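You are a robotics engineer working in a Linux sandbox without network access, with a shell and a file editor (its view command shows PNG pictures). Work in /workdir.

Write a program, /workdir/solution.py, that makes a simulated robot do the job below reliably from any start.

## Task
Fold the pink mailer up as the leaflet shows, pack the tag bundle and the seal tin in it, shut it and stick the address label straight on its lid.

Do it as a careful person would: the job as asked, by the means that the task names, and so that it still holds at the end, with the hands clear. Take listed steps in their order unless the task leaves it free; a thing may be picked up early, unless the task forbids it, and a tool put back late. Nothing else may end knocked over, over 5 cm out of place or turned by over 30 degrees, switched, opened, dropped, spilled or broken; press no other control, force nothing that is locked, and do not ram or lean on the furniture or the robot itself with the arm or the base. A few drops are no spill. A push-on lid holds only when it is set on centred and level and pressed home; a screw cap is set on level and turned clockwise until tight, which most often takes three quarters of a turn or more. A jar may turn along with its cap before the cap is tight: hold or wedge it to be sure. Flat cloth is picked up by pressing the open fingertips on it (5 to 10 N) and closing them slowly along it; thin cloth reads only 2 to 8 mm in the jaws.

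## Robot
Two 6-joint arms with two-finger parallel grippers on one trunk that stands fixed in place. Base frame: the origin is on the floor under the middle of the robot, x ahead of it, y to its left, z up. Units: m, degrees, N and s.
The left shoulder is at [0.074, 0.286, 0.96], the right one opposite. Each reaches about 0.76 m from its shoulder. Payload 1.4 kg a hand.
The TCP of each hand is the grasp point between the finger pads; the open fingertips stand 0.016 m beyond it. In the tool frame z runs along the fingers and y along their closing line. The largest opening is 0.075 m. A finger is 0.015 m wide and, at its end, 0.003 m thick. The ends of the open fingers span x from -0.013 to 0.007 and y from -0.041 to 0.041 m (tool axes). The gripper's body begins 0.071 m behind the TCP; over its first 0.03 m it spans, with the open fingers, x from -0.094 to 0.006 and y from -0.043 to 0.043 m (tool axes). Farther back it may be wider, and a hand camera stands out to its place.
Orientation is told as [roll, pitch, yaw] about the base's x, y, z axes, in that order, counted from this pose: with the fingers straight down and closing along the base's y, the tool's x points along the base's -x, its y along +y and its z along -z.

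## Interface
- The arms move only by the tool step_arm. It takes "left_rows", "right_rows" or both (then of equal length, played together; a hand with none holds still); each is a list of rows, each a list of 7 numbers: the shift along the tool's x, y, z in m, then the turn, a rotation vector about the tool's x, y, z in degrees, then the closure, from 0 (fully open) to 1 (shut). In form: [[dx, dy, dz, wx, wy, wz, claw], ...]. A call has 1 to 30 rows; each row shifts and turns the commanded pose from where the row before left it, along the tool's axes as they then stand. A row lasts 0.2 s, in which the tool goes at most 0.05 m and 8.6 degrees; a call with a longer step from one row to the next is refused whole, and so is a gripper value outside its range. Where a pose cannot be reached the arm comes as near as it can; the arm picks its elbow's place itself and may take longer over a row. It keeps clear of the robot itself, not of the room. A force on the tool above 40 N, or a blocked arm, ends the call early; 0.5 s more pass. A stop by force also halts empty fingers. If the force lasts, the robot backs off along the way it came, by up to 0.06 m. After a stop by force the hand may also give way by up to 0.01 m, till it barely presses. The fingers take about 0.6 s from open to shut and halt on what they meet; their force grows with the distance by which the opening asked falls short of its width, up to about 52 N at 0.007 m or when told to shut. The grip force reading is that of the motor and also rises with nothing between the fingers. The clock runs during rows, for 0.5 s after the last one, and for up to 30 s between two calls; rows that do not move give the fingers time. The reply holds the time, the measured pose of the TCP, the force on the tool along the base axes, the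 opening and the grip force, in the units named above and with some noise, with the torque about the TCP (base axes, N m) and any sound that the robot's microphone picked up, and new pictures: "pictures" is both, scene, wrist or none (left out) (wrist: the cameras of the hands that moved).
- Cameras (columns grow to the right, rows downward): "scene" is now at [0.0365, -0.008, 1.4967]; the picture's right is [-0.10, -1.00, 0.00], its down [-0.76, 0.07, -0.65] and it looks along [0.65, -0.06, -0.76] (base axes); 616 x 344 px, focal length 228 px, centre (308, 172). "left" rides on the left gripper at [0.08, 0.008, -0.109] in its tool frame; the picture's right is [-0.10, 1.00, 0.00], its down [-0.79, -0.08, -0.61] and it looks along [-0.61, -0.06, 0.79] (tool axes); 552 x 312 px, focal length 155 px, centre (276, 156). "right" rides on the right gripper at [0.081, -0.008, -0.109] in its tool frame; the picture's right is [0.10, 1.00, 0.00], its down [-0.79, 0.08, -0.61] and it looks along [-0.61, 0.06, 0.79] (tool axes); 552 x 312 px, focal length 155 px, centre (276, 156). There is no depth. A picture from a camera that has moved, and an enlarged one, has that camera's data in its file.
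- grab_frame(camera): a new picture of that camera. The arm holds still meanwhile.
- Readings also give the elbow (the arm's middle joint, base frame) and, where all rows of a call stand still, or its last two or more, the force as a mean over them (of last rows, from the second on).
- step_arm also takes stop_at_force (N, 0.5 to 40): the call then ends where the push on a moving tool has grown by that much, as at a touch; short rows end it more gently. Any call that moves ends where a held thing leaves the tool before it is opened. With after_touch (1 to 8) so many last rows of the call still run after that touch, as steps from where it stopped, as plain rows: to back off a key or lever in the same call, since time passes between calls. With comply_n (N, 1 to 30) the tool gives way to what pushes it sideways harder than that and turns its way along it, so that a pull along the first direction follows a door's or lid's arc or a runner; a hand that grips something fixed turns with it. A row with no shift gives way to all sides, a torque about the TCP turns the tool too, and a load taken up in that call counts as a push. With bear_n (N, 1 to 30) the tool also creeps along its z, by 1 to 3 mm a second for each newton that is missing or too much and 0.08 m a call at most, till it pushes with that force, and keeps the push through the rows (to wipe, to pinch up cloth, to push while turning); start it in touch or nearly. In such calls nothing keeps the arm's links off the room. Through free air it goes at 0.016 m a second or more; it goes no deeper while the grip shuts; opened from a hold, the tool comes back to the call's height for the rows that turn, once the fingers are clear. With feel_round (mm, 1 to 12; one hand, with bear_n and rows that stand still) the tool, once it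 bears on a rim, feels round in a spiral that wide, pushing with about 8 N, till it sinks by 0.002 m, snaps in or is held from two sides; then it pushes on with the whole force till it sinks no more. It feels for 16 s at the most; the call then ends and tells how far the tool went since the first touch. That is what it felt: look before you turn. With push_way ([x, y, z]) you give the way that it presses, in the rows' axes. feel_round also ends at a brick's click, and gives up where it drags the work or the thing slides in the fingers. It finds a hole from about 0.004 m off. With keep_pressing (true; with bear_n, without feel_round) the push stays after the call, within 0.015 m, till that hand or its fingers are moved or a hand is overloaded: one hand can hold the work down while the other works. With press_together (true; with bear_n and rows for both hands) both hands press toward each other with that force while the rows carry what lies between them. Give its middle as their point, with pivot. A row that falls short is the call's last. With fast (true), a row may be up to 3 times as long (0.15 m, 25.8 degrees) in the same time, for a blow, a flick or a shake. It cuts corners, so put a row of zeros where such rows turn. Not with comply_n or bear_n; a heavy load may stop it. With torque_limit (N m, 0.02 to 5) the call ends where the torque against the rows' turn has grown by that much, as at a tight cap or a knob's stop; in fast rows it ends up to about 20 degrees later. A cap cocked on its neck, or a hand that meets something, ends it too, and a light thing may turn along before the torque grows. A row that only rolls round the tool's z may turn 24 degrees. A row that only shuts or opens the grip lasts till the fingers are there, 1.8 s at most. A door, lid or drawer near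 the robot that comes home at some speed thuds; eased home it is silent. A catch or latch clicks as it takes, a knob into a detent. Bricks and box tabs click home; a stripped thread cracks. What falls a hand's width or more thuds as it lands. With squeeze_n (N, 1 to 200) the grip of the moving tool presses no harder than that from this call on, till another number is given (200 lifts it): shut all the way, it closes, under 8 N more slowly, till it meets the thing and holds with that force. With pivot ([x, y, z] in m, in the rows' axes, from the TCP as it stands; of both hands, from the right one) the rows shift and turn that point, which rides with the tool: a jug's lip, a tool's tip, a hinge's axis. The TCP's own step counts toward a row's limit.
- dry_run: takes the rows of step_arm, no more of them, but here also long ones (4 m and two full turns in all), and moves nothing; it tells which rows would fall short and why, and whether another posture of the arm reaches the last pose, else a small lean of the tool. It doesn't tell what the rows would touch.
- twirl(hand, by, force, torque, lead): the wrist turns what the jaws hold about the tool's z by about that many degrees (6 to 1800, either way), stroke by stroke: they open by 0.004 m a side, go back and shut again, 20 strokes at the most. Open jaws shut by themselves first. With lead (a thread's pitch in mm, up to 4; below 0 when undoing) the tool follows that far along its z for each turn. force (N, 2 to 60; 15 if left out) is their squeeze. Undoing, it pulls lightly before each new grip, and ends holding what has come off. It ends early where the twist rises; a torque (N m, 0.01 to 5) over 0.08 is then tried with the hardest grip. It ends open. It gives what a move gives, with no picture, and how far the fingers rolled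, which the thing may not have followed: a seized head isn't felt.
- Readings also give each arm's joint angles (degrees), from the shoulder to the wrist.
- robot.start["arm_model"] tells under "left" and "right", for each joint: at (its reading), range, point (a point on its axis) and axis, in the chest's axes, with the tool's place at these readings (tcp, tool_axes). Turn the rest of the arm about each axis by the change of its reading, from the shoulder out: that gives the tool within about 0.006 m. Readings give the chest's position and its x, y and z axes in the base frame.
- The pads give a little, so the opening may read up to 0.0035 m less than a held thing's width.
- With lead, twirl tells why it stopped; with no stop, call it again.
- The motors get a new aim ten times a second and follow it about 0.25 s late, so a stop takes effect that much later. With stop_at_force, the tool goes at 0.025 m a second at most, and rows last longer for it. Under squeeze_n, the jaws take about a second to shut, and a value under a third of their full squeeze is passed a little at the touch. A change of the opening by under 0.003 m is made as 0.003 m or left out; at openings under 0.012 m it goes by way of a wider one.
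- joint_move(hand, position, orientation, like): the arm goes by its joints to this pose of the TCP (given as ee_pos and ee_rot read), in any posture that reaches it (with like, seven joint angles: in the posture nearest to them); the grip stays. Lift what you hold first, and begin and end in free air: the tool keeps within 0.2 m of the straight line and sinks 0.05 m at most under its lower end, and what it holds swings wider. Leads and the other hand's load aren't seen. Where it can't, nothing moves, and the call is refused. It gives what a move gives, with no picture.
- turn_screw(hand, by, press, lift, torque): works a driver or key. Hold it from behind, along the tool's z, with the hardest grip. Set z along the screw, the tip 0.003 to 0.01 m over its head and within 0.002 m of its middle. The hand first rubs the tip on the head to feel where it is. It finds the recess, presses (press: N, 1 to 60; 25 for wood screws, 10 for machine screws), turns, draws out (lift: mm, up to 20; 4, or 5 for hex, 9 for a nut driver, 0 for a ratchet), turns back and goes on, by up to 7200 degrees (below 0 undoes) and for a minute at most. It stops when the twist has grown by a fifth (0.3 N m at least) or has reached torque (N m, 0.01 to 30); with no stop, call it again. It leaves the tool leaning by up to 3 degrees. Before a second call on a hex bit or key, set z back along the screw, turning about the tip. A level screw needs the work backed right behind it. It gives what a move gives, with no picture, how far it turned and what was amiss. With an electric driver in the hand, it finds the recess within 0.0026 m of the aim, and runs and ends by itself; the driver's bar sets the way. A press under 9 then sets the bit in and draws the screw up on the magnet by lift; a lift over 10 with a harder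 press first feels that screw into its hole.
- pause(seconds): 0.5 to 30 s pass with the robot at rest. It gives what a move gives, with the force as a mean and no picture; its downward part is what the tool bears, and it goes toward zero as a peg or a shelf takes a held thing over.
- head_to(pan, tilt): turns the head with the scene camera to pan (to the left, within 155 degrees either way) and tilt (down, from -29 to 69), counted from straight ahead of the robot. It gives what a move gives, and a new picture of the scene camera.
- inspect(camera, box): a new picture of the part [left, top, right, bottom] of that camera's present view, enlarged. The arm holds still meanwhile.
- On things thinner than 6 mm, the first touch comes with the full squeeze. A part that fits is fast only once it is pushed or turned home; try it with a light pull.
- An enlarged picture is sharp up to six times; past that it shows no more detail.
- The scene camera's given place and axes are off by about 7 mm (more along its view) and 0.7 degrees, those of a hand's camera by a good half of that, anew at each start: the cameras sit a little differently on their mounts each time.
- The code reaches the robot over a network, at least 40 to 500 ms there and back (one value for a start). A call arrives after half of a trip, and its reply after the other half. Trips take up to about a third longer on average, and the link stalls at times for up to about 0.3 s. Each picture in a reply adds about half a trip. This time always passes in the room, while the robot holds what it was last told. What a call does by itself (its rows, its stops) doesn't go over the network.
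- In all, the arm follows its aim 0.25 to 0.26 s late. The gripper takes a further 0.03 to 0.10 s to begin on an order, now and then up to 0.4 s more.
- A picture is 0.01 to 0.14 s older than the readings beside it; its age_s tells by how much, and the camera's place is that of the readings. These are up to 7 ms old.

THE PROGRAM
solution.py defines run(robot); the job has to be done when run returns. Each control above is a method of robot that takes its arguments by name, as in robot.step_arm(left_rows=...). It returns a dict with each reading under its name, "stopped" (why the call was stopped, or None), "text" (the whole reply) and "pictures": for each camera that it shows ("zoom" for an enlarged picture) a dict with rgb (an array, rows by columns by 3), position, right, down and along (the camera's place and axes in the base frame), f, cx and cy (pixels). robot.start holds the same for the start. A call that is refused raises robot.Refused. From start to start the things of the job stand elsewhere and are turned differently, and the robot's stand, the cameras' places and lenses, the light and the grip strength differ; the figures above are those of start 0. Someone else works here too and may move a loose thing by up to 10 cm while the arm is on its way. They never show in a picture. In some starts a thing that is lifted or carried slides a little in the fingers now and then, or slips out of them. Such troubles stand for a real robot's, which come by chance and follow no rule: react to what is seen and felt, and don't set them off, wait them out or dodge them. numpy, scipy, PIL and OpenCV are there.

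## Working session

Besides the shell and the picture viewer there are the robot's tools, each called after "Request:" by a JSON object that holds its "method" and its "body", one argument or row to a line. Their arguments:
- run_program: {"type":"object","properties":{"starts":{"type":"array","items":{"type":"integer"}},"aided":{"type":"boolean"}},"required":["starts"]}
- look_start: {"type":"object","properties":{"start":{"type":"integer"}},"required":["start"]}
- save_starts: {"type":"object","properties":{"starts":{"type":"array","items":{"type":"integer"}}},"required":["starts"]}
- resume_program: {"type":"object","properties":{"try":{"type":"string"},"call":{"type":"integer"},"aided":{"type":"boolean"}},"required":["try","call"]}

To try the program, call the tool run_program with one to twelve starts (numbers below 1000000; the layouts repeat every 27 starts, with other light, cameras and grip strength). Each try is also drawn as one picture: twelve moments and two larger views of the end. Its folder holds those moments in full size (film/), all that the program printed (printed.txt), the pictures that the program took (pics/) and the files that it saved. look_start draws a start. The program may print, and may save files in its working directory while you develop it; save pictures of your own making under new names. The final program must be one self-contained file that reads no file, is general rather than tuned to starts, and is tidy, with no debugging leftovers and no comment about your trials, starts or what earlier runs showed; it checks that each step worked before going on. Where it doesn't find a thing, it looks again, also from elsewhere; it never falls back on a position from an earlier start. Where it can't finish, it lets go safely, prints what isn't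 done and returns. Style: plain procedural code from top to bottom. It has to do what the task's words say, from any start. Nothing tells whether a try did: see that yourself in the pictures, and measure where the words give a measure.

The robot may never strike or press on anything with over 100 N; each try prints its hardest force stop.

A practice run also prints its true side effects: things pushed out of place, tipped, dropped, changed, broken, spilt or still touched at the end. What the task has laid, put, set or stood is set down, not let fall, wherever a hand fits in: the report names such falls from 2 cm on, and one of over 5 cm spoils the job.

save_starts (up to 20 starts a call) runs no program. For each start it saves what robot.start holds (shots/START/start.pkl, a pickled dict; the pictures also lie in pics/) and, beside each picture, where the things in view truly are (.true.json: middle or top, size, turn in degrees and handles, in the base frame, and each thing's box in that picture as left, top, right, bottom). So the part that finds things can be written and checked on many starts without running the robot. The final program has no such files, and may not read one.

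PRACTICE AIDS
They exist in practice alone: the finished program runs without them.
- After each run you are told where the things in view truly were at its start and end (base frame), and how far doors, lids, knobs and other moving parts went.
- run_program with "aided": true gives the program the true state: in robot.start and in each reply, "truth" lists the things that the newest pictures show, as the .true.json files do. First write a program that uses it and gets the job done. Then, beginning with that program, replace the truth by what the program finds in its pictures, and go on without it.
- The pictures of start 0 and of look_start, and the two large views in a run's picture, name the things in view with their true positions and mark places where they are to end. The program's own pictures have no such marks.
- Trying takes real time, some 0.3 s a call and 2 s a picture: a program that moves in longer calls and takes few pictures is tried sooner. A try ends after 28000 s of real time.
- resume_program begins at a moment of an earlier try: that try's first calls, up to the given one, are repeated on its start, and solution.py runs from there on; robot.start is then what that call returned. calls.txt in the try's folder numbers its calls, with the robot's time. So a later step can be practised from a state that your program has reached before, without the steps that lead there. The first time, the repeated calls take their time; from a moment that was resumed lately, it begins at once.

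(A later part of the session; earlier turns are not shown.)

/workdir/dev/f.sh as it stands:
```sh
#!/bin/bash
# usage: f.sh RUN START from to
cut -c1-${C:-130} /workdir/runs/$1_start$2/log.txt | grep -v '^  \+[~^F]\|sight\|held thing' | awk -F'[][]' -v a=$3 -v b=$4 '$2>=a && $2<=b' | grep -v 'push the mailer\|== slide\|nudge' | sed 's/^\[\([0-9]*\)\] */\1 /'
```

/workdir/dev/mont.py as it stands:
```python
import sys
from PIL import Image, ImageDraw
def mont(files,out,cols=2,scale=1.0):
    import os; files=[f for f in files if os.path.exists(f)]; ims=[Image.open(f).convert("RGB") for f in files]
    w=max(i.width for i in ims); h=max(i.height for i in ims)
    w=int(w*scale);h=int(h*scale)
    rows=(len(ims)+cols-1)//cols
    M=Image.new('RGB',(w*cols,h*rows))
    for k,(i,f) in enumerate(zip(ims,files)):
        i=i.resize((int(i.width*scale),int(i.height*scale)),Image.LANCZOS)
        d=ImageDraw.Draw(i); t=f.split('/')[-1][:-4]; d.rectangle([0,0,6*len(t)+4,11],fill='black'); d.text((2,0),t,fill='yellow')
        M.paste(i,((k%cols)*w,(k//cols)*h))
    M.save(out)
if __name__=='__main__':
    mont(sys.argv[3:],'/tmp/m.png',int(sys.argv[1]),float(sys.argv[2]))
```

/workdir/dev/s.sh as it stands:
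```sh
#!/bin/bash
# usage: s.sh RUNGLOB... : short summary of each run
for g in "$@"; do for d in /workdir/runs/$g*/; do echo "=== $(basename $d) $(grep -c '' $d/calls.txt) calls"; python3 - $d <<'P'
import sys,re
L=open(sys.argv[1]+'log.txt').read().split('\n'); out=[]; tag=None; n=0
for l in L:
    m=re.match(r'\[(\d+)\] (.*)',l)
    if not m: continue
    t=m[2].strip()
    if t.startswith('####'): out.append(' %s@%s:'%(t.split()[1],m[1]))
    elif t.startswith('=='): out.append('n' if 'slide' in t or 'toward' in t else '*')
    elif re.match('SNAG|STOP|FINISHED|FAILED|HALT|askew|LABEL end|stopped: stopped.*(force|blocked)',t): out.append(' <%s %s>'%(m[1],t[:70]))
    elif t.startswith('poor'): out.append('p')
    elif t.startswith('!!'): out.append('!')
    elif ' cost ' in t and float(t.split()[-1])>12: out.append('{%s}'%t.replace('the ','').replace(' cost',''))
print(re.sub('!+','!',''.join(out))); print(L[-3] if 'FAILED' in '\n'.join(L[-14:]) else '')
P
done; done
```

Request:
{"method": "run_program", "body": {
  "starts": [58,65,67,75,78,80,81,97,106],
  "aided": true
}}

```text
start 58: the program ran to its end; ended at 1127 s after 558 calls; force stops 0; side effects: none; picture: runs/098_start58/film.png
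truly, at the start (base frame, m): pink mailer middle [0.462, 0.206, 0.751], turned -123.0 degrees; tag bundle middle [0.635, -0.149, 0.768], turned 81.0 degrees; pink mailer inside top [0.465, 0.203, 0.752], turned -123.0 degrees; seal tin middle [0.712, -0.161, 0.767], turned 81.0 degrees; address label middle [0.546, -0.135, 0.834], turned 81.0 degrees; pink mailer right front ear middle [0.333, 0.16, 0.751], turned to -0.0 degrees (shut 90.0, open 0.0); pink mailer right outer wall middle [0.399, 0.109, 0.751], turned to -0.0 degrees (shut 90.0, open 0.0); pink mailer right wall top middle [0.382, 0.083, 0.751], turned to -0.0 degrees (shut 90.0, open 0.0); pink mailer right inner wall middle [0.365, 0.057, 0.751], turned to -0.0 degrees (shut 90.0, open 0.0); pink mailer front wall middle [0.391, 0.252, 0.751], turned to 0.0 degrees (shut 90.0, open 0.0); pink mailer right back ear middle [0.473, 0.07, 0.751], turned to 0.0 degrees (shut 90.0, open 0.0); pink mailer back wall middle [0.533, 0.159, 0.751], turned to -0.0 degrees (shut 90.0, open 0.0); pink mailer left front ear middle [0.451, 0.342, 0.751], turned to -0.0 degrees (shut 90.0, open 0.0); pink mailer left outer wall middle [0.524, 0.302, 0.751], turned to -0.0 degrees (shut 90.0, open 0.0); pink mailer right lid wing middle [0.551, 0.03, 0.751], turned to 0.0 degrees (shut 90.0, open 0.0); pink mailer left back ear middle [0.591, 0.251, 0.751], turned to 0.0 degrees (shut 90.0, open 0.0)
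truly, at the end (base frame, m): pink mailer middle [0.411, 0.14, 0.751], turned -87.0 degrees; tag bundle middle [0.414, 0.177, 0.761], turned 11.0 degrees; pink mailer inside top [0.415, 0.14, 0.752], turned -87.0 degrees; seal tin middle [0.766, -0.173, 0.764], turned 137.0 degrees; address label middle [0.546, -0.135, 0.834], turned 81.0 degrees; pink mailer left lid wing middle [0.466, 0.242, 0.866], turned to 16.1 degrees (shut 90.0, open 0.0); pink mailer left wall top middle [0.407, 0.224, 0.809], turned to 89.1 degrees (shut 90.0, open 0.0); pink mailer left front ear middle [0.375, 0.222, 0.779], turned to 89.5 degrees (shut 90.0, open 0.0); pink mailer left outer wall middle [0.407, 0.226, 0.78], turned to 89.6 degrees (shut 90.0, open 0.0); pink mailer left inner wall middle [0.407, 0.221, 0.781], turned to 91.4 degrees (shut 90.0, open 0.0); pink mailer left back ear middle [0.438, 0.225, 0.779], turned to 89.5 degrees (shut 90.0, open 0.0); pink mailer tuck flap middle [0.491, 0.145, 0.943], turned to 0.3 degrees (shut 90.0, open 0.0); pink mailer lid middle [0.477, 0.144, 0.863], turned to -9.0 degrees (shut 90.0, open 0.0); pink mailer front wall middle [0.355, 0.137, 0.78], turned to 89.4 degrees (shut 90.0, open 0.0)
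truly, parts that move: pink mailer right front ear turns from 90 (shut) to 0 (open) degrees: -0 at the start, -0 to 154.2 on the way, 89.5 at the end; pink mailer right outer wall turns from 90 (shut) to 0 (open) degrees: -0 at the start, -0.1 to 90.5 on the way, 89.5 at the end; pink mailer right wall top turns from 90 (shut) to 0 (open) degrees: -0 at the start, -0.1 to 104.2 on the way, 88.3 at the end; pink mailer right inner wall turns from 90 (shut) to 0 (open) degrees: -0 at the start, -0 to 95.6 on the way, 90.9 at the end; pink mailer front wall turns from 90 (shut) to 0 (open) degrees: 0 at the start, -8.1 to 90 on the way, 89.4 at the end; pink mailer right back ear turns from 90 (shut) to 0 (open) degrees: 0 at the start, -16.1 to 151.1 on the way, 89.5 at the end; pink mailer back wall turns from 90 (shut) to 0 (open) degrees: -0 at the start, -1.6 to 148 on the way, 89.3 at the end; pink mailer left front ear turns from 90 (shut) to 0 (open) degrees: -0 at the start, -0 to 159.1 on the way, 89.5 at the end
While trying to pack the seal tin: the seal tin is not in the jaws.
While trying to pack the seal tin: found no room to pack the seal tin.
While trying to pack the seal tin: found no room to pack the seal tin.
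While trying to pack the seal tin: found no room to pack the seal tin.

start 65: the program ran to its end; ended at 1934 s after 869 calls; force stops 0; side effects: none; picture: runs/098_start65/film.png
truly, at the start (base frame, m): pink mailer middle [0.455, 0.035, 0.751], turned -88.0 degrees; tag bundle middle [0.707, -0.144, 0.769], turned -179.0 degrees; pink mailer inside top [0.459, 0.035, 0.752], turned -88.0 degrees; seal tin middle [0.706, -0.067, 0.769], turned -179.0 degrees; address label middle [0.709, -0.234, 0.835], turned -179.0 degrees; pink mailer left front ear middle [0.368, 0.14, 0.751], turned to -0.0 degrees (shut 90.0, open 0.0); pink mailer front wall middle [0.37, 0.032, 0.751], turned to -0.0 degrees (shut 90.0, open 0.0); pink mailer right front ear middle [0.374, -0.076, 0.751], turned to -0.0 degrees (shut 90.0, open 0.0); pink mailer right inner wall middle [0.459, -0.142, 0.751], turned to 0.0 degrees (shut 90.0, open 0.0); pink mailer left outer wall middle [0.451, 0.15, 0.751], turned to -0.0 degrees (shut 90.0, open 0.0); pink mailer right wall top middle [0.459, -0.112, 0.751], turned to 0.0 degrees (shut 90.0, open 0.0); pink mailer left wall top middle [0.451, 0.181, 0.751], turned to 0.0 degrees (shut 90.0, open 0.0); pink mailer left inner wall middle [0.45, 0.212, 0.751], turned to 0.0 degrees (shut 90.0, open 0.0); pink mailer right outer wall middle [0.458, -0.08, 0.751], turned to 0.0 degrees (shut 90.0, open 0.0); pink mailer left back ear middle [0.535, 0.145, 0.751], turned to -0.0 degrees (shut 90.0, open 0.0); pink mailer back wall middle [0.54, 0.037, 0.751], turned to 0.0 degrees (shut 90.0, open 0.0)
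truly, at the end (base frame, m): pink mailer middle [0.39, 0.126, 0.751], turned -171.0 degrees; tag bundle middle [0.419, 0.136, 0.761], turned 106.0 degrees; pink mailer inside top [0.39, 0.122, 0.752], turned -171.0 degrees; seal tin middle [0.367, 0.121, 0.76], turned 176.0 degrees; address label middle [0.367, 0.124, 0.808], turned -172.0 degrees; pink mailer front wall middle [0.381, 0.181, 0.779], turned to 89.4 degrees (shut 90.0, open 0.0); pink mailer tuck flap middle [0.381, 0.179, 0.779], turned to 88.4 degrees (shut 90.0, open 0.0); pink mailer right front ear middle [0.302, 0.144, 0.778], turned to 89.5 degrees (shut 90.0, open 0.0); pink mailer right wall top middle [0.306, 0.113, 0.808], turned to 89.1 degrees (shut 90.0, open 0.0); pink mailer lid middle [0.389, 0.126, 0.807], turned to 91.2 degrees (shut 90.0, open 0.0); pink mailer right lid wing middle [0.316, 0.115, 0.785], turned to 99.4 degrees (shut 90.0, open 0.0); pink mailer right inner wall middle [0.309, 0.113, 0.78], turned to 90.1 degrees (shut 90.0, open 0.0); pink mailer right outer wall middle [0.304, 0.112, 0.78], turned to 89.5 degrees (shut 90.0, open 0.0); pink mailer left front ear middle [0.467, 0.17, 0.779], turned to 89.5 degrees (shut 90.0, open 0.0); pink mailer left wall top middle [0.472, 0.139, 0.809], turned to 91.6 degrees (shut 90.0, open 0.0); pink mailer left lid wing middle [0.465, 0.139, 0.786], turned to 92.8 degrees (shut 90.0, open 0.0)
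truly, parts that move: pink mailer left front ear turns from 90 (shut) to 0 (open) degrees: -0 at the start, -0 to 156.3 on the way, 89.5 at the end; pink mailer front wall turns from 90 (shut) to 0 (open) degrees: -0 at the start, -7.4 to 91.8 on the way, 89.4 at the end; pink mailer right front ear turns from 90 (shut) to 0 (open) degrees: -0 at the start, -0.4 to 145.6 on the way, 89.5 at the end; pink mailer right inner wall turns from 90 (shut) to 0 (open) degrees: 0 at the start, 0 to 108.5 on the way, 90.1 at the end; pink mailer left outer wall turns from 90 (shut) to 0 (open) degrees: -0 at the start, -0.4 to 90.5 on the way, 89.6 at the end; pink mailer right wall top turns from 90 (shut) to 0 (open) degrees: 0 at the start, -0.2 to 104.5 on the way, 89.1 at the end; pink mailer left wall top turns from 90 (shut) to 0 (open) degrees: 0 at the start, -0.5 to 102.4 on the way, 91.6 at the end; pink mailer left inner wall turns from 90 (shut) to 0 (open) degrees: 0 at the start, -0.6 to 105.7 on the way, 88.1 at the end
While trying to close the right side: the arms were stopped: out of reach.
While trying to pack the tag bundle: the tag bundle could not be lined up.
While trying to pack the seal tin: the seal tin is not in the jaws.
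While trying to stick the label on: the arms were stopped: stopped in row 1 (left hand): the arm was blocked (hand on something outside); the commanded pose is now the measured one.

start 67: the program ran to its end; ended at 2108 s after 981 calls; force stops 0; side effects: none; picture: runs/098_start67/film.png
truly, at the start (base frame, m): pink mailer middle [0.398, 0.198, 0.751], turned -128.0 degrees; tag bundle middle [0.602, -0.255, 0.768], turned 5.0 degrees; pink mailer inside top [0.401, 0.195, 0.752], turned -128.0 degrees; seal tin middle [0.609, -0.332, 0.767], turned 5.0 degrees; address label middle [0.594, -0.165, 0.834], turned 5.0 degrees; pink mailer right outer wall middle [0.327, 0.107, 0.751], turned to -0.0 degrees (shut 90.0, open 0.0); pink mailer right wall top middle [0.307, 0.083, 0.751], turned to -0.0 degrees (shut 90.0, open 0.0); pink mailer right inner wall middle [0.288, 0.058, 0.751], turned to 0.0 degrees (shut 90.0, open 0.0); pink mailer right front ear middle [0.265, 0.164, 0.751], turned to -0.0 degrees (shut 90.0, open 0.0); pink mailer right back ear middle [0.397, 0.061, 0.751], turned to 0.0 degrees (shut 90.0, open 0.0); pink mailer front wall middle [0.331, 0.25, 0.751], turned to 0.0 degrees (shut 90.0, open 0.0); pink mailer back wall middle [0.465, 0.145, 0.751], turned to -0.0 degrees (shut 90.0, open 0.0); pink mailer right lid wing middle [0.471, 0.015, 0.751], turned to 0.0 degrees (shut 90.0, open 0.0); pink mailer lid middle [0.53, 0.094, 0.751], turned to -0.0 degrees (shut 90.0, open 0.0); pink mailer left outer wall middle [0.469, 0.288, 0.751], turned to -0.0 degrees (shut 90.0, open 0.0); pink mailer left front ear middle [0.399, 0.334, 0.751], turned to -0.0 degrees (shut 90.0, open 0.0)
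truly, at the end (base frame, m): pink mailer middle [0.382, 0.142, 0.751], turned -82.0 degrees; tag bundle middle [0.634, -0.207, 0.768], turned 8.0 degrees; pink mailer inside top [0.386, 0.143, 0.752], turned -82.0 degrees; seal tin middle [0.609, -0.334, 0.767], turned 4.0 degrees; address label middle [0.594, -0.165, 0.834], turned 5.0 degrees; pink mailer left lid wing middle [0.438, 0.25, 0.864], turned to 8.4 degrees (shut 90.0, open 0.0); pink mailer left wall top middle [0.37, 0.225, 0.809], turned to 91.0 degrees (shut 90.0, open 0.0); pink mailer left front ear middle [0.339, 0.22, 0.779], turned to 89.5 degrees (shut 90.0, open 0.0); pink mailer left outer wall middle [0.37, 0.227, 0.78], turned to 89.6 degrees (shut 90.0, open 0.0); pink mailer left inner wall middle [0.37, 0.223, 0.78], turned to 89.4 degrees (shut 90.0, open 0.0); pink mailer left back ear middle [0.401, 0.229, 0.779], turned to 89.5 degrees (shut 90.0, open 0.0); pink mailer tuck flap middle [0.479, 0.156, 0.938], turned to 0.2 degrees (shut 90.0, open 0.0); pink mailer lid middle [0.455, 0.153, 0.861], turned to -16.4 degrees (shut 90.0, open 0.0); pink mailer front wall middle [0.326, 0.134, 0.78], turned to 89.2 degrees (shut 90.0, open 0.0); pink mailer back wall middle [0.438, 0.15, 0.78], turned to 88.9 degrees (shut 90.0, open 0.0)
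truly, parts that move: pink mailer right outer wall turns from 90 (shut) to 0 (open) degrees: -0 at the start, -0.1 to 90.5 on the way, 89.5 at the end; pink mailer right wall top turns from 90 (shut) to 0 (open) degrees: -0 at the start, -0.1 to 100.9 on the way, 89.3 at the end; pink mailer right inner wall turns from 90 (shut) to 0 (open) degrees: 0 at the start, 0 to 94.1 on the way, 90 at the end; pink mailer right front ear turns from 90 (shut) to 0 (open) degrees: -0 at the start, -0 to 150.1 on the way, 89.5 at the end; pink mailer right back ear turns from 90 (shut) to 0 (open) degrees: 0 at the start, -17.1 to 146.8 on the way, 89.5 at the end; pink mailer front wall turns from 90 (shut) to 0 (open) degrees: 0 at the start, -5.9 to 89.3 on the way, 89.2 at the end; pink mailer back wall turns from 90 (shut) to 0 (open) degrees: -0 at the start, -1 to 107.3 on the way, 88.9 at the end; pink mailer right lid wing turns from 90 (shut) to 0 (open) degrees: 0 at the start, 0 to 0.1 on the way, 0.1 at the end
While trying to pack the tag bundle: the tag bundle could not be lined up.
While trying to pack the tag bundle: the tag bundle could not be lined up.
While trying to pack the tag bundle: the tag bundle could not be lined up.
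While trying to pack the tag bundle: the tag bundle could not be lined up.

start 75: the program ran to its end; ended at 2001 s after 888 calls; force stops 2, the hardest at 40 N; side effects: none; picture: runs/098_start75/film.png
truly, at the start (base frame, m): pink mailer middle [0.441, 0.218, 0.751], turned -87.0 degrees; tag bundle middle [0.645, -0.075, 0.768], turned 109.0 degrees; pink mailer inside top [0.445, 0.218, 0.752], turned -87.0 degrees; seal tin middle [0.718, -0.05, 0.767], turned 109.0 degrees; address label middle [0.559, -0.104, 0.834], turned 109.0 degrees; pink mailer front wall middle [0.357, 0.214, 0.751], turned to -0.0 degrees (shut 90.0, open 0.0); pink mailer left front ear middle [0.353, 0.322, 0.751], turned to -0.0 degrees (shut 90.0, open 0.0); pink mailer right front ear middle [0.363, 0.106, 0.751], turned to -0.0 degrees (shut 90.0, open 0.0); pink mailer left outer wall middle [0.436, 0.333, 0.751], turned to 0.0 degrees (shut 90.0, open 0.0); pink mailer right outer wall middle [0.447, 0.103, 0.751], turned to 0.0 degrees (shut 90.0, open 0.0); pink mailer left wall top middle [0.435, 0.364, 0.751], turned to 0.0 degrees (shut 90.0, open 0.0); pink mailer right wall top middle [0.448, 0.072, 0.751], turned to 0.0 degrees (shut 90.0, open 0.0); pink mailer back wall middle [0.526, 0.222, 0.751], turned to -0.0 degrees (shut 90.0, open 0.0); pink mailer left inner wall middle [0.433, 0.395, 0.751], turned to 0.0 degrees (shut 90.0, open 0.0); pink mailer right inner wall middle [0.45, 0.041, 0.751], turned to 0.0 degrees (shut 90.0, open 0.0); pink mailer left back ear middle [0.52, 0.33, 0.751], turned to 0.0 degrees (shut 90.0, open 0.0)
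truly, at the end (base frame, m): pink mailer middle [0.411, 0.135, 0.751], turned -87.0 degrees; tag bundle middle [0.637, -0.05, 0.768], turned 103.0 degrees; pink mailer inside top [0.415, 0.136, 0.752], turned -87.0 degrees; seal tin middle [0.689, -0.039, 0.767], turned 106.0 degrees; address label middle [0.559, -0.104, 0.834], turned 109.0 degrees; pink mailer left lid wing middle [0.47, 0.237, 0.865], turned to 16.2 degrees (shut 90.0, open 0.0); pink mailer left wall top middle [0.407, 0.219, 0.809], turned to 92.1 degrees (shut 90.0, open 0.0); pink mailer left outer wall middle [0.407, 0.221, 0.78], turned to 89.6 degrees (shut 90.0, open 0.0); pink mailer left inner wall middle [0.407, 0.217, 0.78], turned to 88.4 degrees (shut 90.0, open 0.0); pink mailer lid middle [0.481, 0.139, 0.862], turned to -15.1 degrees (shut 90.0, open 0.0); pink mailer front wall middle [0.355, 0.132, 0.78], turned to 89.9 degrees (shut 90.0, open 0.0)
truly, parts that move: pink mailer front wall turns from 90 (shut) to 0 (open) degrees: -0 at the start, -6.5 to 91.3 on the way, 89.9 at the end; pink mailer left front ear turns from 90 (shut) to 0 (open) degrees: -0 at the start, -0 to 155.2 on the way, 89.5 at the end; pink mailer right front ear turns from 90 (shut) to 0 (open) degrees: -0 at the start, -0 to 146.5 on the way, 89.5 at the end; pink mailer left outer wall turns from 90 (shut) to 0 (open) degrees: 0 at the start, -0.1 to 90.5 on the way, 89.6 at the end; pink mailer right outer wall turns from 90 (shut) to 0 (open) degrees: 0 at the start, -0.3 to 90.5 on the way, 89.6 at the end; pink mailer left wall top turns from 90 (shut) to 0 (open) degrees: 0 at the start, -0.1 to 100 on the way, 92.1 at the end; pink mailer right wall top turns from 90 (shut) to 0 (open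) degrees: 0 at the start, -0.1 to 101.5 on the way, 92.2 at the end; pink mailer back wall turns from 90 (shut) to 0 (open) degrees: -0 at the start, -0.8 to 147 on the way, 90.1 at the end
While trying to pack the tag bundle: the arms were stopped: stopped in row 1 (left hand): the force on the tool passed its limit at 40 N (the readings are from after the stop); the commanded pose is now the measured one.
While trying to let go: the arms were stopped: stopped in row 2 (left hand): the force on the tool passed its limit at 40 N (the readings are from after the stop); the commanded pose is now the measured one.
While trying to pack the tag bundle: the tag bundle could not be lined up.
While trying to pack the tag bundle: the tag bundle could not be lined up.
While trying to pack the tag bundle: the tag bundle could not be lined up.

start 78: the program ran to its end; ended at 657 s after 287 calls; force stops 0; side effects: none; picture: runs/098_start78/film.png
truly, at the start (base frame, m): pink mailer middle [0.443, 0.227, 0.751], turned -105.0 degrees; tag bundle middle [0.67, -0.143, 0.768], turned 163.0 degrees; pink mailer inside top [0.447, 0.226, 0.752], turned -105.0 degrees; seal tin middle [0.693, -0.069, 0.767], turned 163.0 degrees; address label middle [0.644, -0.229, 0.834], turned 163.0 degrees; pink mailer right front ear middle [0.336, 0.143, 0.751], turned to -0.0 degrees (shut 90.0, open 0.0); pink mailer front wall middle [0.362, 0.248, 0.751], turned to -0.0 degrees (shut 90.0, open 0.0); pink mailer right outer wall middle [0.415, 0.115, 0.751], turned to -0.0 degrees (shut 90.0, open 0.0); pink mailer right wall top middle [0.407, 0.085, 0.751], turned to 0.0 degrees (shut 90.0, open 0.0); pink mailer right inner wall middle [0.399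, 0.055, 0.751], turned to 0.0 degrees (shut 90.0, open 0.0); pink mailer right back ear middle [0.497, 0.101, 0.751], turned to 0.0 degrees (shut 90.0, open 0.0); pink mailer left front ear middle [0.39, 0.352, 0.751], turned to -0.0 degrees (shut 90.0, open 0.0); pink mailer back wall middle [0.526, 0.205, 0.751], turned to -0.0 degrees (shut 90.0, open 0.0); pink mailer left outer wall middle [0.472, 0.338, 0.751], turned to -0.0 degrees (shut 90.0, open 0.0); pink mailer left wall top middle [0.48, 0.368, 0.751], turned to 0.0 degrees (shut 90.0, open 0.0); pink mailer right lid wing middle [0.584, 0.088, 0.751], turned to 0.0 degrees (shut 90.0, open 0.0)
truly, at the end (base frame, m): pink mailer middle [0.404, 0.129, 0.751], turned -29.0 degrees; tag bundle middle [0.67, -0.143, 0.768], turned 163.0 degrees; pink mailer inside top [0.406, 0.132, 0.752], turned -29.0 degrees; seal tin middle [0.693, -0.069, 0.767], turned 163.0 degrees; address label middle [0.644, -0.229, 0.834], turned 163.0 degrees; pink mailer left lid wing middle [0.34, 0.216, 0.865], turned to 17.4 degrees (shut 90.0, open 0.0); pink mailer left back ear middle [0.336, 0.23, 0.778], turned to 1.3 degrees (shut 90.0, open 0.0); pink mailer tuck flap middle [0.426, 0.168, 0.944], turned to 1.5 degrees (shut 90.0, open 0.0); pink mailer left inner wall middle [0.249, 0.215, 0.751], turned to -0.0 degrees (shut 90.0, open 0.0); pink mailer left wall top middle [0.276, 0.2, 0.751], turned to -0.0 degrees (shut 90.0, open 0.0); pink mailer lid middle [0.429, 0.175, 0.864], turned to 5.5 degrees (shut 90.0, open 0.0); pink mailer left outer wall middle [0.303, 0.184, 0.751], turned to -0.1 degrees (shut 90.0, open 0.0); pink mailer back wall middle [0.431, 0.178, 0.78], turned to 89.2 degrees (shut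 90.0, open 0.0)
truly, parts that move: pink mailer right front ear turns from 90 (shut) to 0 (open) degrees: -0 at the start, -3.2 to -0 on the way, -0.8 at the end; pink mailer front wall turns from 90 (shut) to 0 (open) degrees: -0 at the start, -7.4 to 85.5 on the way, 46.2 at the end; pink mailer right outer wall turns from 90 (shut) to 0 (open) degrees: -0 at the start, -0.3 to 0.8 on the way, 0.1 at the end; pink mailer right wall top turns from 90 (shut) to 0 (open) degrees: 0 at the start, -0.1 to 0.1 on the way, -0 at the end; pink mailer right inner wall turns from 90 (shut) to 0 (open) degrees: 0 at the start, 0 to 0.1 on the way, 0.1 at the end; pink mailer right back ear turns from 90 (shut) to 0 (open) degrees: 0 at the start, -20.4 to 146.5 on the way, 85.5 at the end; pink mailer left front ear turns from 90 (shut) to 0 (open) degrees: -0 at the start, -0 to -0 on the way, -0 at the end; pink mailer back wall turns from 90 (shut) to 0 (open) degrees: -0 at the start, -0.9 to 149.3 on the way, 89.2 at the end
While trying to fold the left back ear: found no room to prop the back wall.
While trying to move the mailer into place: the left jaws are empty.
While trying to move the mailer into place: the left jaws are empty.
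While trying to move the mailer into place: the left jaws are empty.
While trying to move the mailer into place: the left jaws are empty.
While trying to fold the left back ear: could not move the mailer into place.
While trying to fold the left back ear: found no room to prop the back wall.

start 80: the program ran to its end; ended at 370 s after 198 calls; force stops 0; side effects: swap box front is still touched; picture: runs/098_start80/film.png
truly, at the start (base frame, m): pink mailer middle [0.504, 0.099, 0.751], turned 4.0 degrees; tag bundle middle [0.648, -0.276, 0.768], turned 87.0 degrees; pink mailer inside top [0.504, 0.103, 0.752], turned 4.0 degrees; seal tin middle [0.725, -0.28, 0.767], turned 87.0 degrees; address label middle [0.558, -0.27, 0.834], turned 87.0 degrees; pink mailer left inner wall middle [0.327, 0.087, 0.751], turned to -0.0 degrees (shut 90.0, open 0.0); pink mailer left wall top middle [0.358, 0.089, 0.751], turned to -0.0 degrees (shut 90.0, open 0.0); pink mailer left outer wall middle [0.389, 0.091, 0.751], turned to -0.0 degrees (shut 90.0, open 0.0); pink mailer left front ear middle [0.402, 0.008, 0.751], turned to -0.0 degrees (shut 90.0, open 0.0); pink mailer left back ear middle [0.39, 0.175, 0.751], turned to 0.0 degrees (shut 90.0, open 0.0); pink mailer left lid wing middle [0.393, 0.262, 0.751], turned to 0.0 degrees (shut 90.0, open 0.0); pink mailer front wall middle [0.51, 0.015, 0.751], turned to 0.0 degrees (shut 90.0, open 0.0); pink mailer back wall middle [0.498, 0.184, 0.751], turned to -0.0 degrees (shut 90.0, open 0.0); pink mailer lid middle [0.492, 0.268, 0.751], turned to 0.0 degrees (shut 90.0, open 0.0); label feeder middle [0.518, -0.268, 0.796], turned 87.0 degrees; pink mailer tuck flap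 middle [0.486, 0.348, 0.751], turned to -0.0 degrees (shut 90.0, open 0.0)
truly, at the end (base frame, m): pink mailer middle [0.381, -0.468, 0.986], turned 153.0 degrees; tag bundle middle [0.648, -0.276, 0.768], turned 87.0 degrees; pink mailer inside top [0.384, -0.467, 0.984], turned 153.0 degrees; seal tin middle [0.725, -0.281, 0.767], turned 87.0 degrees; address label middle [0.558, -0.271, 0.834], turned 87.0 degrees; pink mailer front wall middle [0.325, -0.494, 1.031], turned to -53.4 degrees (shut 90.0, open 0.0); pink mailer right front ear middle [0.252, -0.458, 0.96], turned to 1.2 degrees (shut 90.0, open 0.0); pink mailer right outer wall middle [0.302, -0.427, 0.913], turned to -4.7 degrees (shut 90.0, open 0.0); pink mailer right wall top middle [0.28, -0.415, 0.894], turned to -1.2 degrees (shut 90.0, open 0.0); pink mailer right inner wall middle [0.259, -0.402, 0.877], turned to -1.3 degrees (shut 90.0, open 0.0); pink mailer left front ear middle [0.399, -0.531, 1.101], turned to -0.0 degrees (shut 90.0, open 0.0); pink mailer right back ear middle [0.365, -0.379, 0.884], turned to -12.3 degrees (shut 90.0, open 0.0); pink mailer back wall middle [0.44, -0.419, 0.95], turned to -0.8 degrees (shut 90.0, open 0.0); pink mailer left outer wall middle [0.459, -0.507, 1.061], turned to 0.1 degrees (shut 90.0, open 0.0); pink mailer left wall top middle [0.48, -0.518, 1.081], turned to -0.0 degrees (shut 90.0, open 0.0); pink mailer left back ear middle [0.512, -0.456, 1.021], turned to 0.0 degrees (shut 90.0, open 0.0)
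truly, parts that move: pink mailer left inner wall turns from 90 (shut) to 0 (open) degrees: -0 at the start, -0 to -0 on the way, -0 at the end; pink mailer left wall top turns from 90 (shut) to 0 (open) degrees: -0 at the start, -0 to -0 on the way, -0 at the end; pink mailer left outer wall turns from 90 (shut) to 0 (open) degrees: -0 at the start, -0 to 0.4 on the way, 0.1 at the end; pink mailer left front ear turns from 90 (shut) to 0 (open) degrees: -0 at the start, -0 to -0 on the way, -0 at the end; pink mailer left back ear turns from 90 (shut) to 0 (open) degrees: 0 at the start, 0 to 0 on the way, 0 at the end; pink mailer left lid wing turns from 90 (shut) to 0 (open) degrees: 0 at the start, 0 to 28 on the way, 11.7 at the end; pink mailer front wall turns from 90 (shut) to 0 (open) degrees: 0 at the start, -53.4 to 88.5 on the way, -53.4 at the end; pink mailer back wall turns from 90 (shut) to 0 (open) degrees: -0 at the start, -1.1 to 67.3 on the way, -0.8 at the end
While trying to raise the front wall: the left hand cannot reach the lid.
While trying to raise the front wall: the left hand cannot reach the lid.
While trying to raise the front wall: the left hand cannot reach the lid.

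start 81: the program ran to its end; ended at 1328 s after 642 calls; force stops 0; side effects: none; picture: runs/098_start81/film.png
truly, at the start (base frame, m): pink mailer middle [0.428, 0.124, 0.751], turned -103.0 degrees; tag bundle middle [0.436, -0.348, 0.768], turned -18.0 degrees; pink mailer inside top [0.432, 0.123, 0.752], turned -103.0 degrees; seal tin middle [0.412, -0.421, 0.767], turned -18.0 degrees; address label middle [0.464, -0.262, 0.834], turned -18.0 degrees; pink mailer right front ear middle [0.322, 0.038, 0.751], turned to -0.0 degrees (shut 90.0, open 0.0); pink mailer right wall top middle [0.394, -0.019, 0.751], turned to 0.0 degrees (shut 90.0, open 0.0); pink mailer right outer wall middle [0.401, 0.012, 0.751], turned to -0.0 degrees (shut 90.0, open 0.0); pink mailer right inner wall middle [0.387, -0.049, 0.751], turned to 0.0 degrees (shut 90.0, open 0.0); pink mailer front wall middle [0.345, 0.143, 0.751], turned to 0.0 degrees (shut 90.0, open 0.0); pink mailer right back ear middle [0.484, -0.001, 0.751], turned to 0.0 degrees (shut 90.0, open 0.0); pink mailer left front ear middle [0.371, 0.248, 0.751], turned to -0.0 degrees (shut 90.0, open 0.0); pink mailer back wall middle [0.511, 0.104, 0.751], turned to -0.0 degrees (shut 90.0, open 0.0); pink mailer left outer wall middle [0.454, 0.236, 0.751], turned to -0.0 degrees (shut 90.0, open 0.0); label feeder middle [0.476, -0.223, 0.796], turned -18.0 degrees; pink mailer right lid wing middle [0.571, -0.012, 0.751], turned to 0.0 degrees (shut 90.0, open 0.0)
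truly, at the end (base frame, m): pink mailer middle [0.404, 0.147, 0.751], turned -98.0 degrees; tag bundle middle [0.436, -0.348, 0.768], turned -18.0 degrees; pink mailer inside top [0.408, 0.146, 0.752], turned -98.0 degrees; seal tin middle [0.412, -0.421, 0.767], turned -18.0 degrees; address label middle [0.464, -0.262, 0.834], turned -18.0 degrees; pink mailer left wall top middle [0.422, 0.268, 0.799], turned to 29.4 degrees (shut 90.0, open 0.0); pink mailer left front ear middle [0.364, 0.237, 0.788], turned to 89.4 degrees (shut 90.0, open 0.0); pink mailer left inner wall middle [0.418, 0.242, 0.813], turned to 74.7 degrees (shut 90.0, open 0.0); pink mailer left lid wing middle [0.475, 0.233, 0.866], turned to 35.4 degrees (shut 90.0, open 0.0); pink mailer left outer wall middle [0.419, 0.25, 0.774], turned to 51.7 degrees (shut 90.0, open 0.0); swap goods board middle [0.45, -0.305, 0.754], turned -18.0 degrees; pink mailer left back ear middle [0.451, 0.225, 0.781], turned to 88.0 degrees (shut 90.0, open 0.0); pink mailer front wall middle [0.332, 0.157, 0.774], turned to 53.3 degrees (shut 90.0, open 0.0); label feeder middle [0.476, -0.223, 0.796], turned -18.0 degrees; pink mailer tuck flap middle [0.483, 0.135, 0.943], turned to 0.2 degrees (shut 90.0, open 0.0); pink mailer lid middle [0.473, 0.137, 0.863], turned to -0.8 degrees (shut 90.0, open 0.0)
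truly, parts that move: pink mailer right front ear turns from 90 (shut) to 0 (open) degrees: -0 at the start, -0 to 153.8 on the way, 89.5 at the end; pink mailer right wall top turns from 90 (shut) to 0 (open) degrees: 0 at the start, -0.1 to 0.5 on the way, -0.1 at the end; pink mailer right outer wall turns from 90 (shut) to 0 (open) degrees: -0 at the start, -0.1 to 1.1 on the way, 0.2 at the end; pink mailer right inner wall turns from 90 (shut) to 0 (open) degrees: 0 at the start, 0 to 0.4 on the way, 0 at the end; pink mailer front wall turns from 90 (shut) to 0 (open) degrees: 0 at the start, -7.1 to 91.8 on the way, 53.3 at the end; pink mailer right back ear turns from 90 (shut) to 0 (open) degrees: 0 at the start, -20.4 to 142.8 on the way, 81.4 at the end; pink mailer left front ear turns from 90 (shut) to 0 (open) degrees: -0 at the start, -0 to 152.9 on the way, 89.4 at the end; pink mailer back wall turns from 90 (shut) to 0 (open) degrees: -0 at the start, -0.8 to 149.3 on the way, 83.5 at the end

start 97: the program ran to its end; ended at 1582 s after 690 calls; force stops 0; side effects: none; picture: runs/098_start97/film.png
truly, at the start (base frame, m): pink mailer middle [0.445, 0.118, 0.751], turned -119.0 degrees; tag bundle middle [0.495, -0.273, 0.768], turned 144.0 degrees; pink mailer inside top [0.448, 0.116, 0.752], turned -119.0 degrees; seal tin middle [0.54, -0.211, 0.767], turned 144.0 degrees; address label middle [0.442, -0.347, 0.834], turned 144.0 degrees; pink mailer right front ear middle [0.319, 0.064, 0.751], turned to -0.0 degrees (shut 90.0, open 0.0); pink mailer front wall middle [0.371, 0.159, 0.751], turned to 0.0 degrees (shut 90.0, open 0.0); pink mailer right outer wall middle [0.389, 0.017, 0.751], turned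 to -0.0 degrees (shut 90.0, open 0.0); pink mailer right wall top middle [0.373, -0.01, 0.751], turned to 0.0 degrees (shut 90.0, open 0.0); pink mailer right inner wall middle [0.358, -0.037, 0.751], turned to 0.0 degrees (shut 90.0, open 0.0); pink mailer left front ear middle [0.425, 0.253, 0.751], turned to -0.0 degrees (shut 90.0, open 0.0); pink mailer right back ear middle [0.465, -0.017, 0.751], turned to 0.0 degrees (shut 90.0, open 0.0); pink mailer back wall middle [0.519, 0.076, 0.751], turned to -0.0 degrees (shut 90.0, open 0.0); pink mailer left outer wall middle [0.501, 0.218, 0.751], turned to -0.0 degrees (shut 90.0, open 0.0); label feeder middle [0.419, -0.38, 0.796], turned 144.0 degrees; pink mailer left wall top middle [0.516, 0.245, 0.751], turned to 0.0 degrees (shut 90.0, open 0.0)
truly, at the end (base frame, m): address label middle [0.433, 0.129, 0.808], turned 169.0 degrees; label feeder middle [0.419, -0.38, 0.796], turned 144.0 degrees; swap goods board middle [0.469, -0.31, 0.754], turned 144.0 degrees; pink mailer right wall top middle [0.372, 0.14, 0.809], turned to 87.9 degrees (shut 90.0, open 0.0); pink mailer right outer wall middle [0.37, 0.14, 0.78], turned to 89.6 degrees (shut 90.0, open 0.0); pink mailer right lid wing middle [0.379, 0.14, 0.785], turned to 91.8 degrees (shut 90.0, open 0.0); pink mailer front wall middle [0.463, 0.185, 0.78], turned to 89.6 degrees (shut 90.0, open 0.0); pink mailer tuck flap middle [0.462, 0.183, 0.779], turned to 88.2 degrees (shut 90.0, open 0.0); desk top right drawer middle [0.512, -0.512, 0.636], slid to 0.0 (shut 0.0, open 0.33)
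truly, parts that move: pink mailer right front ear turns from 90 (shut) to 0 (open) degrees: -0 at the start, -0 to 153.7 on the way, 89.5 at the end; pink mailer front wall turns from 90 (shut) to 0 (open) degrees: 0 at the start, -5.6 to 91.5 on the way, 89.6 at the end; pink mailer right outer wall turns from 90 (shut) to 0 (open) degrees: -0 at the start, -0.1 to 90.5 on the way, 89.6 at the end; pink mailer right wall top turns from 90 (shut) to 0 (open) degrees: 0 at the start, -0.1 to 101.6 on the way, 87.9 at the end; pink mailer right inner wall turns from 90 (shut) to 0 (open) degrees: 0 at the start, 0 to 107.3 on the way, 91.8 at the end; pink mailer left front ear turns from 90 (shut) to 0 (open) degrees: -0 at the start, -0 to 147.6 on the way, 89.5 at the end; pink mailer right back ear turns from 90 (shut) to 0 (open) degrees: 0 at the start, -18.2 to 153.8 on the way, 89.5 at the end; pink mailer back wall turns from 90 (shut) to 0 (open) degrees: -0 at the start, -1.6 to 148.6 on the way, 90.8 at the end

start 106: the program ran to its end; ended at 1350 s after 641 calls; force stops 0; side effects: none; picture: runs/098_start106/film.png
truly, at the start (base frame, m): pink mailer middle [0.433, 0.135, 0.751], turned -70.0 degrees; tag bundle middle [0.457, -0.258, 0.768], turned -177.0 degrees; pink mailer inside top [0.436, 0.136, 0.752], turned -70.0 degrees; seal tin middle [0.454, -0.181, 0.767], turned -177.0 degrees; address label middle [0.461, -0.349, 0.834], turned -177.0 degrees; pink mailer front wall middle [0.353, 0.106, 0.751], turned to 0.0 degrees (shut 90.0, open 0.0); swap goods board middle [0.459, -0.303, 0.754], turned -177.0 degrees; label feeder middle [0.463, -0.389, 0.796], turned -177.0 degrees; pink mailer right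 front ear middle [0.391, 0.005, 0.751], turned to -0.0 degrees (shut 90.0, open 0.0); pink mailer left front ear middle [0.317, 0.208, 0.751], turned to -0.0 degrees (shut 90.0, open 0.0); pink mailer right outer wall middle [0.472, 0.027, 0.751], turned to -0.0 degrees (shut 90.0, open 0.0); pink mailer left outer wall middle [0.393, 0.243, 0.751], turned to -0.0 degrees (shut 90.0, open 0.0); pink mailer right wall top middle [0.482, -0.003, 0.751], turned to 0.0 degrees (shut 90.0, open 0.0); pink mailer left wall top middle [0.383, 0.272, 0.751], turned to 0.0 degrees (shut 90.0, open 0.0); pink mailer right inner wall middle [0.493, -0.032, 0.751], turned to 0.0 degrees (shut 90.0, open 0.0); pink mailer left inner wall middle [0.372, 0.301, 0.751], turned to 0.0 degrees (shut 90.0, open 0.0)
truly, at the end (base frame, m): address label middle [0.385, 0.139, 0.808], turned 180.0 degrees; label feeder middle [0.463, -0.389, 0.796], turned -177.0 degrees; swap goods board middle [0.459, -0.303, 0.754], turned -177.0 degrees; pink mailer front wall middle [0.4, 0.188, 0.78], turned to 89.4 degrees (shut 90.0, open 0.0); pink mailer tuck flap middle [0.4, 0.186, 0.779], turned to 88.4 degrees (shut 90.0, open 0.0); pink mailer right wall top middle [0.313, 0.137, 0.809], turned to 88.1 degrees (shut 90.0, open 0.0); pink mailer right lid wing middle [0.321, 0.138, 0.785], turned to 95.0 degrees (shut 90.0, open 0.0); pink mailer right outer wall middle [0.311, 0.138, 0.78], turned to 89.6 degrees (shut 90.0, open 0.0); pink mailer lid middle [0.396, 0.132, 0.807], turned to 91.2 degrees (shut 90.0, open 0.0); desk top right drawer middle [0.512, -0.512, 0.636], slid to 0.0 (shut 0.0, open 0.33)
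truly, parts that move: pink mailer front wall turns from 90 (shut) to 0 (open) degrees: 0 at the start, -7.4 to 91.5 on the way, 89.4 at the end; pink mailer right front ear turns from 90 (shut) to 0 (open) degrees: -0 at the start, -0.1 to 145.1 on the way, 89.5 at the end; pink mailer left front ear turns from 90 (shut) to 0 (open) degrees: -0 at the start, -0 to 152.5 on the way, 89.5 at the end; pink mailer right outer wall turns from 90 (shut) to 0 (open) degrees: -0 at the start, -0.1 to 90.5 on the way, 89.6 at the end; pink mailer left outer wall turns from 90 (shut) to 0 (open) degrees: -0 at the start, -0.3 to 90.5 on the way, 89.6 at the end; pink mailer right wall top turns from 90 (shut) to 0 (open) degrees: 0 at the start, -0.2 to 104.5 on the way, 88.1 at the end; pink mailer left wall top turns from 90 (shut) to 0 (open) degrees: 0 at the start, 0 to 100.9 on the way, 93.2 at the end; pink mailer right inner wall turns from 90 (shut) to 0 (open) degrees: 0 at the start, 0 to 95.6 on the way, 91.7 at the end
```

```bash
cd /workdir; dev/s.sh 098 | sed -E 's/ [a-z]+@[0-9]+:\*?( |$)/ /g; s/\{hold mailer (1|2)[0-9.]+\}//g; s/\^+//g' | cut -c1-700; C=170 dev/f.sh 098 80 100 200 | grep -v "route\|lag"
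```

```text
=== 098_start106 641 calls
 back@76:*nnn half@143:*! over@178:* bright@197:*{prop back wall 14.0} bleft@215:*{prop back wall 13.5} fright@256:* lleft@293: sleft@293:* sright@343:* tag@389:*{pack tag bundle 20.3} wleft@447:* lid@482:***ppp curl@530:*p label@579:*pp press@622:p <639 askew 3.2085937384577505> <640 LABEL end [11. -6. 57.] yaw 4.0 tilt 2 [0.806, 0.81]> <640 FINISHED real=2603>

=== 098_start58 558 calls
 back@76:*nn front@153:* over@172:* bleft@210:* fright@252:* fleft@271:** sleft@300:* sright@356:* tag@398:**p{pack tag bundle 24.0}ppp sea@479:*{pack seal tin 28.1} <495 SNAG pack the seal tin : the seal tin is not in the jaws>p*{pack seal tin inf} <526 SNAG pack the seal tin : found no room to pack the seal tin>p*{pack seal tin inf} <538 SNAG pack the seal tin : found no room to pack the seal tin>p*{pack seal tin inf} <550 SNAG pack the seal tin : found no room to pack the seal tin>p <557 FAILED           >
RuntimeError: could not pack the seal tin
=== 098_start65 869 calls
 back@75:*nnnnnnp front@212:* bright@247:*{prop back wall 14.7} lean@285:* fleft@324:** sleft@353:*p sright@410:* <451 STOP ['left hand out of reach, approached as far as the arm can: row 1> <451 SNAG close the right side : the arms were stopped: out of reach>*p tag@485:*{pack tag bundle 25.7}{pack tag bundle 25.1}{pack tag bundle 23.0}{pack tag bundle 24.3} <533 SNAG pack the tag bundle : the tag bundle could not be lined up>*{pack tag bundle 25.7} sea@592:*{pack seal tin 25.8} <635 SNAG pack the seal tin : the seal tin is not in the jaws>*{pack seal tin 45.3}! wright@695:* lid@713:**ppp curl@752:*pp label@802:*p <843 stopped: stopped in row 1 (left hand): the arm was blocked (hand on so> <

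=== 098_start67 981 calls
 back@76:*nn front@151:* bright@187:* lean@225:*p fleft@264:* sleft@284:*{push back wall upright 14.1} sright@334:* tag@377:*{pack tag bundle 14.9} <513 SNAG pack the tag bundle : the tag bundle could not be lined up>p* <668 SNAG pack the tag bundle : the tag bundle could not be lined up>* <820 SNAG pack the tag bundle : the tag bundle could not be lined up>* <974 SNAG pack the tag bundle : the tag bundle could not be lined up> <980 FAILED         >
RuntimeError: could not pack the tag bundle
=== 098_start75 888 calls
 back@76:*n front@140:* over@160:* bleft@198:*{prop back wall 25.4}** fright@269:* fleft@288:** sleft@317:*p sright@371:*p tag@441:**p! <551 stopped: stopped in row 1 (left hand): the force on the tool passed it> <551 STOP []> <551 SNAG pack the tag bundle : the arms were stopped: stopped in row 1 (le>! <552 stopped: stopped in row 2 (left hand): the force on the tool passed it> <552 STOP []> <552 SNAG let go : the arms were stopped: stopped in row 2 (left hand): the>p*! <671 SNAG pack the tag bundle : the tag bundle could not be lined up>p*! <788 SNAG pack the tag bundle : the tag bundle could not be lined up>p*! <881 SNAG pack the tag bundle : the tag bundle could not be lined up>p <887 FA
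RuntimeError: could not pack the tag bundle
=== 098_start78 287 calls
 back@75:*nnnpp front@160:* bright@198:* bleft@218:*p*{prop back wall 264.5} <240 SNAG fold the left back ear : found no room to prop the back wall>p** <246 SNAG move the mailer into place : the left jaws are empty>p* <256 SNAG move the mailer into place : the left jaws are empty>p* <266 SNAG move the mailer into place : the left jaws are empty>p* <276 SNAG move the mailer into place : the left jaws are empty>p <282 SNAG fold the left back ear : could not move the mailer into place>p*{prop back wall 264.3} <284 SNAG fold the left back ear : found no room to prop the back wall>p <286 FAILED      >
RuntimeError: could not fold the left back ear
=== 098_start80 198 calls
 back@75:*n{push mailer 17.0}nnnn front@167:*p* <188 SNAG raise the front wall : the left hand cannot reach the lid>p* <191 SNAG raise the front wall : the left hand cannot reach the lid>p* <194 SNAG raise the front wall : the left hand cannot reach the lid>p <197 FAILED        >
RuntimeError: could not raise the front wall
=== 098_start81 642 calls
 back@75:*nnn half@145:*! over@180:* bleft@217:*{prop back wall 31.4}** fright@287:* fleft@306:** sleft@336:**** <641 FAILED         >
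RuntimeError: could not close the left side
=== 098_start97 690 calls
 back@75:*nnnnp front@172:* bright@208:*{prop back wall 16.1} lean@242:* fleft@281:* sleft@301:* sright@352:* tag@397:*{pack tag bundle 12.1} wleft@462:* wright@480:** lid@516:***ppp curl@566:*pp label@615:*nppp press@672:p <688 askew 2.439917497078852> <689 LABEL end [22.  3. 57.] yaw -3.0 tilt 2 [0.806, 0.81]> <689 FINISHED real=2972>

111 look (325 120 -50 t0) 0.91 T(340 120 751 -50 t0) 
123 look (360 115 -71 t0) 0.86 T(375 115 751 -71 t0) 
136 look (334 126 -87 t0) 0.84 T(348 126 751 -87 t0) 
136 pinch the wing cost 1.7
136 tilt the blank cost 0.0
141 tilted [ 0.045 -0.807  1.172 18.785]
141 seesaw T(344 127 768 -87 t19)  front -4
141 pinch the wing cost 1.7
145 grip left left wing [-0.098  0.182  0.   ] opening 0.0012
146 peek T(344 127 767 -87 t18)  front -6 LG 28
151 look (380 126 -80 t-1) 0.71 T(394 127 755 -80 t3)  back 6/21 lid 8/0 RW ?/7 LFE -0/9 LW 0/8 LG 25
151 hold the blank cost 1.2
159 peek T(393 128 752 -79 t1)  back 67 lid 6 LG 25
167 look (382 126 -80 t0) 0.76 T(395 127 751 -80 t0)  back 30/50 lid ?/-21 LG 12/27
167 #### half  t=304 real=436
167 #### front  t=304 real=436
167 == raise the front wall
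167 tip the mailer cost 3.6
175 look (390 128 -80 t31) 0.93 T(403 128 779 -80 t30)  back ?/31 LG 12
175 pinch the front wall cost 0.0
179 opening 0.0017
180 peek T(379 125 760 -80 t9)  front 80 back 28
182 peek T(405 131 751 -80 t0)  front 88 back 28
186 poor look 0.02 T(382 -468 987 154 t129)  front -53/85 back -0/112 RBE -12/0 RW -5/-21 RR -1/-12 RL -1/-12 LW 0/-36 LR -0/-12 LL ?/-21
188 look (493 -512 -152 t0) 0.04 T(381 -468 986 154 t129)  front -53/0 back -1/61 RBE -12/0 RW -5/0 LFE -0/12 LW 0/24 LG ?/11
188 == raise the front wall
188 SNAG raise the front wall : the left hand cannot reach the lid
189 poor look 0.03 T(381 -468 986 154 t129)  front -53/0 back -1/62 RBE -12/0 RW -5/0 LFE -0/12 LW 0/24 LG ?/11
191 look (497 -520 -152 t0) 0.03 T(381 -468 986 154 t129)  front -53/-9 back -1/63 RBE -12/0 RW -5/0 LFE -0/12 LW 0/24 LG ?/11
191 == raise the front wall
191 SNAG raise the front wall : the left hand cannot reach the lid
192 poor look 0.03 T(381 -468 986 153 t129)  front -53/-18 back -1/60 RBE -12/0 RW -5/0 LFE -0/12 LW 0/24 LG ?/11
194 look (510 -528 -151 t0) 0.03 T(381 -468 986 153 t129)  front -53/-22 back -1/55 RBE -12/0 RW -5/0 LFE -0/12 LW 0/24 LG ?/11
194 == raise the front wall
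194 SNAG raise the front wall : the left hand cannot reach the lid
195 poor look 0.03 T(381 -468 986 153 t129)  front -53/-22 back -1/60 RBE -12/0 RW -5/0 LFE -0/15 LW 0/24 LG ?/8
197 look (509 -526 -151 t0) 0.03 T(381 -468 986 153 t129)  front -53/-22 back -1/60 RBE -12/0 RW -5/0 LFE -0/15 LW 0/24 LG ?/8
197 FAILED        ^^^^^^^^^^^^^^^^^^^^^^^^^^^^^^^^^^^^^
```

```bash
cd /workdir; sed -n 176,188p runs/098_start80/calls.txt | cut -c1-200; grep -E "^\[(17[6-9]|18[0-6])\]" runs/098_start80/raw.txt | cut -c1-200; ls runs/098_start80 | grep -E "^v1(6|7|8)"; python3 dev/mont.py 2 0.9 runs/098_start80/v167*look.jpg runs/098_start80/v175*look.jpg runs/098_start80/v180*peek.jpg runs/098_start80/v182*peek.jpg
```

```text
176 332.2 s step_arm
177 333.4 s step_arm
178 334.2 s step_arm
179 335.8 s step_arm
180 335.9 s inspect
181 341.9 s step_arm
182 342.0 s inspect
183 343.6 s step_arm
184 345.0 s step_arm
185 350.4 s step_arm
186 350.5 s inspect
187 352.0 s grab_frame
188 352.5 s inspect
[176] F [4, 4] step_arm []
[177] F [3, 5] step_arm []
[178] F [3, 8] step_arm []
[179] F [3, 2] step_arm []
[180] F [] inspect ['3.37 times; it has an f, cx and cy of its own']
[181] F [3, 6] step_arm []
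[182] F [] inspect ['3.37 times; it has an f, cx and cy of its own']
[183] F [3, 3] step_arm []
[184] F [2, 6] step_arm []
[185] F [1, 6] step_arm []
[186] F [] inspect ['2.48 times; it has an f, cx and cy of its own']
v167_013_look.jpg
v175_014_look.jpg
v180_015_peek.jpg
v182_016_peek.jpg
v188_017_look.jpg
```

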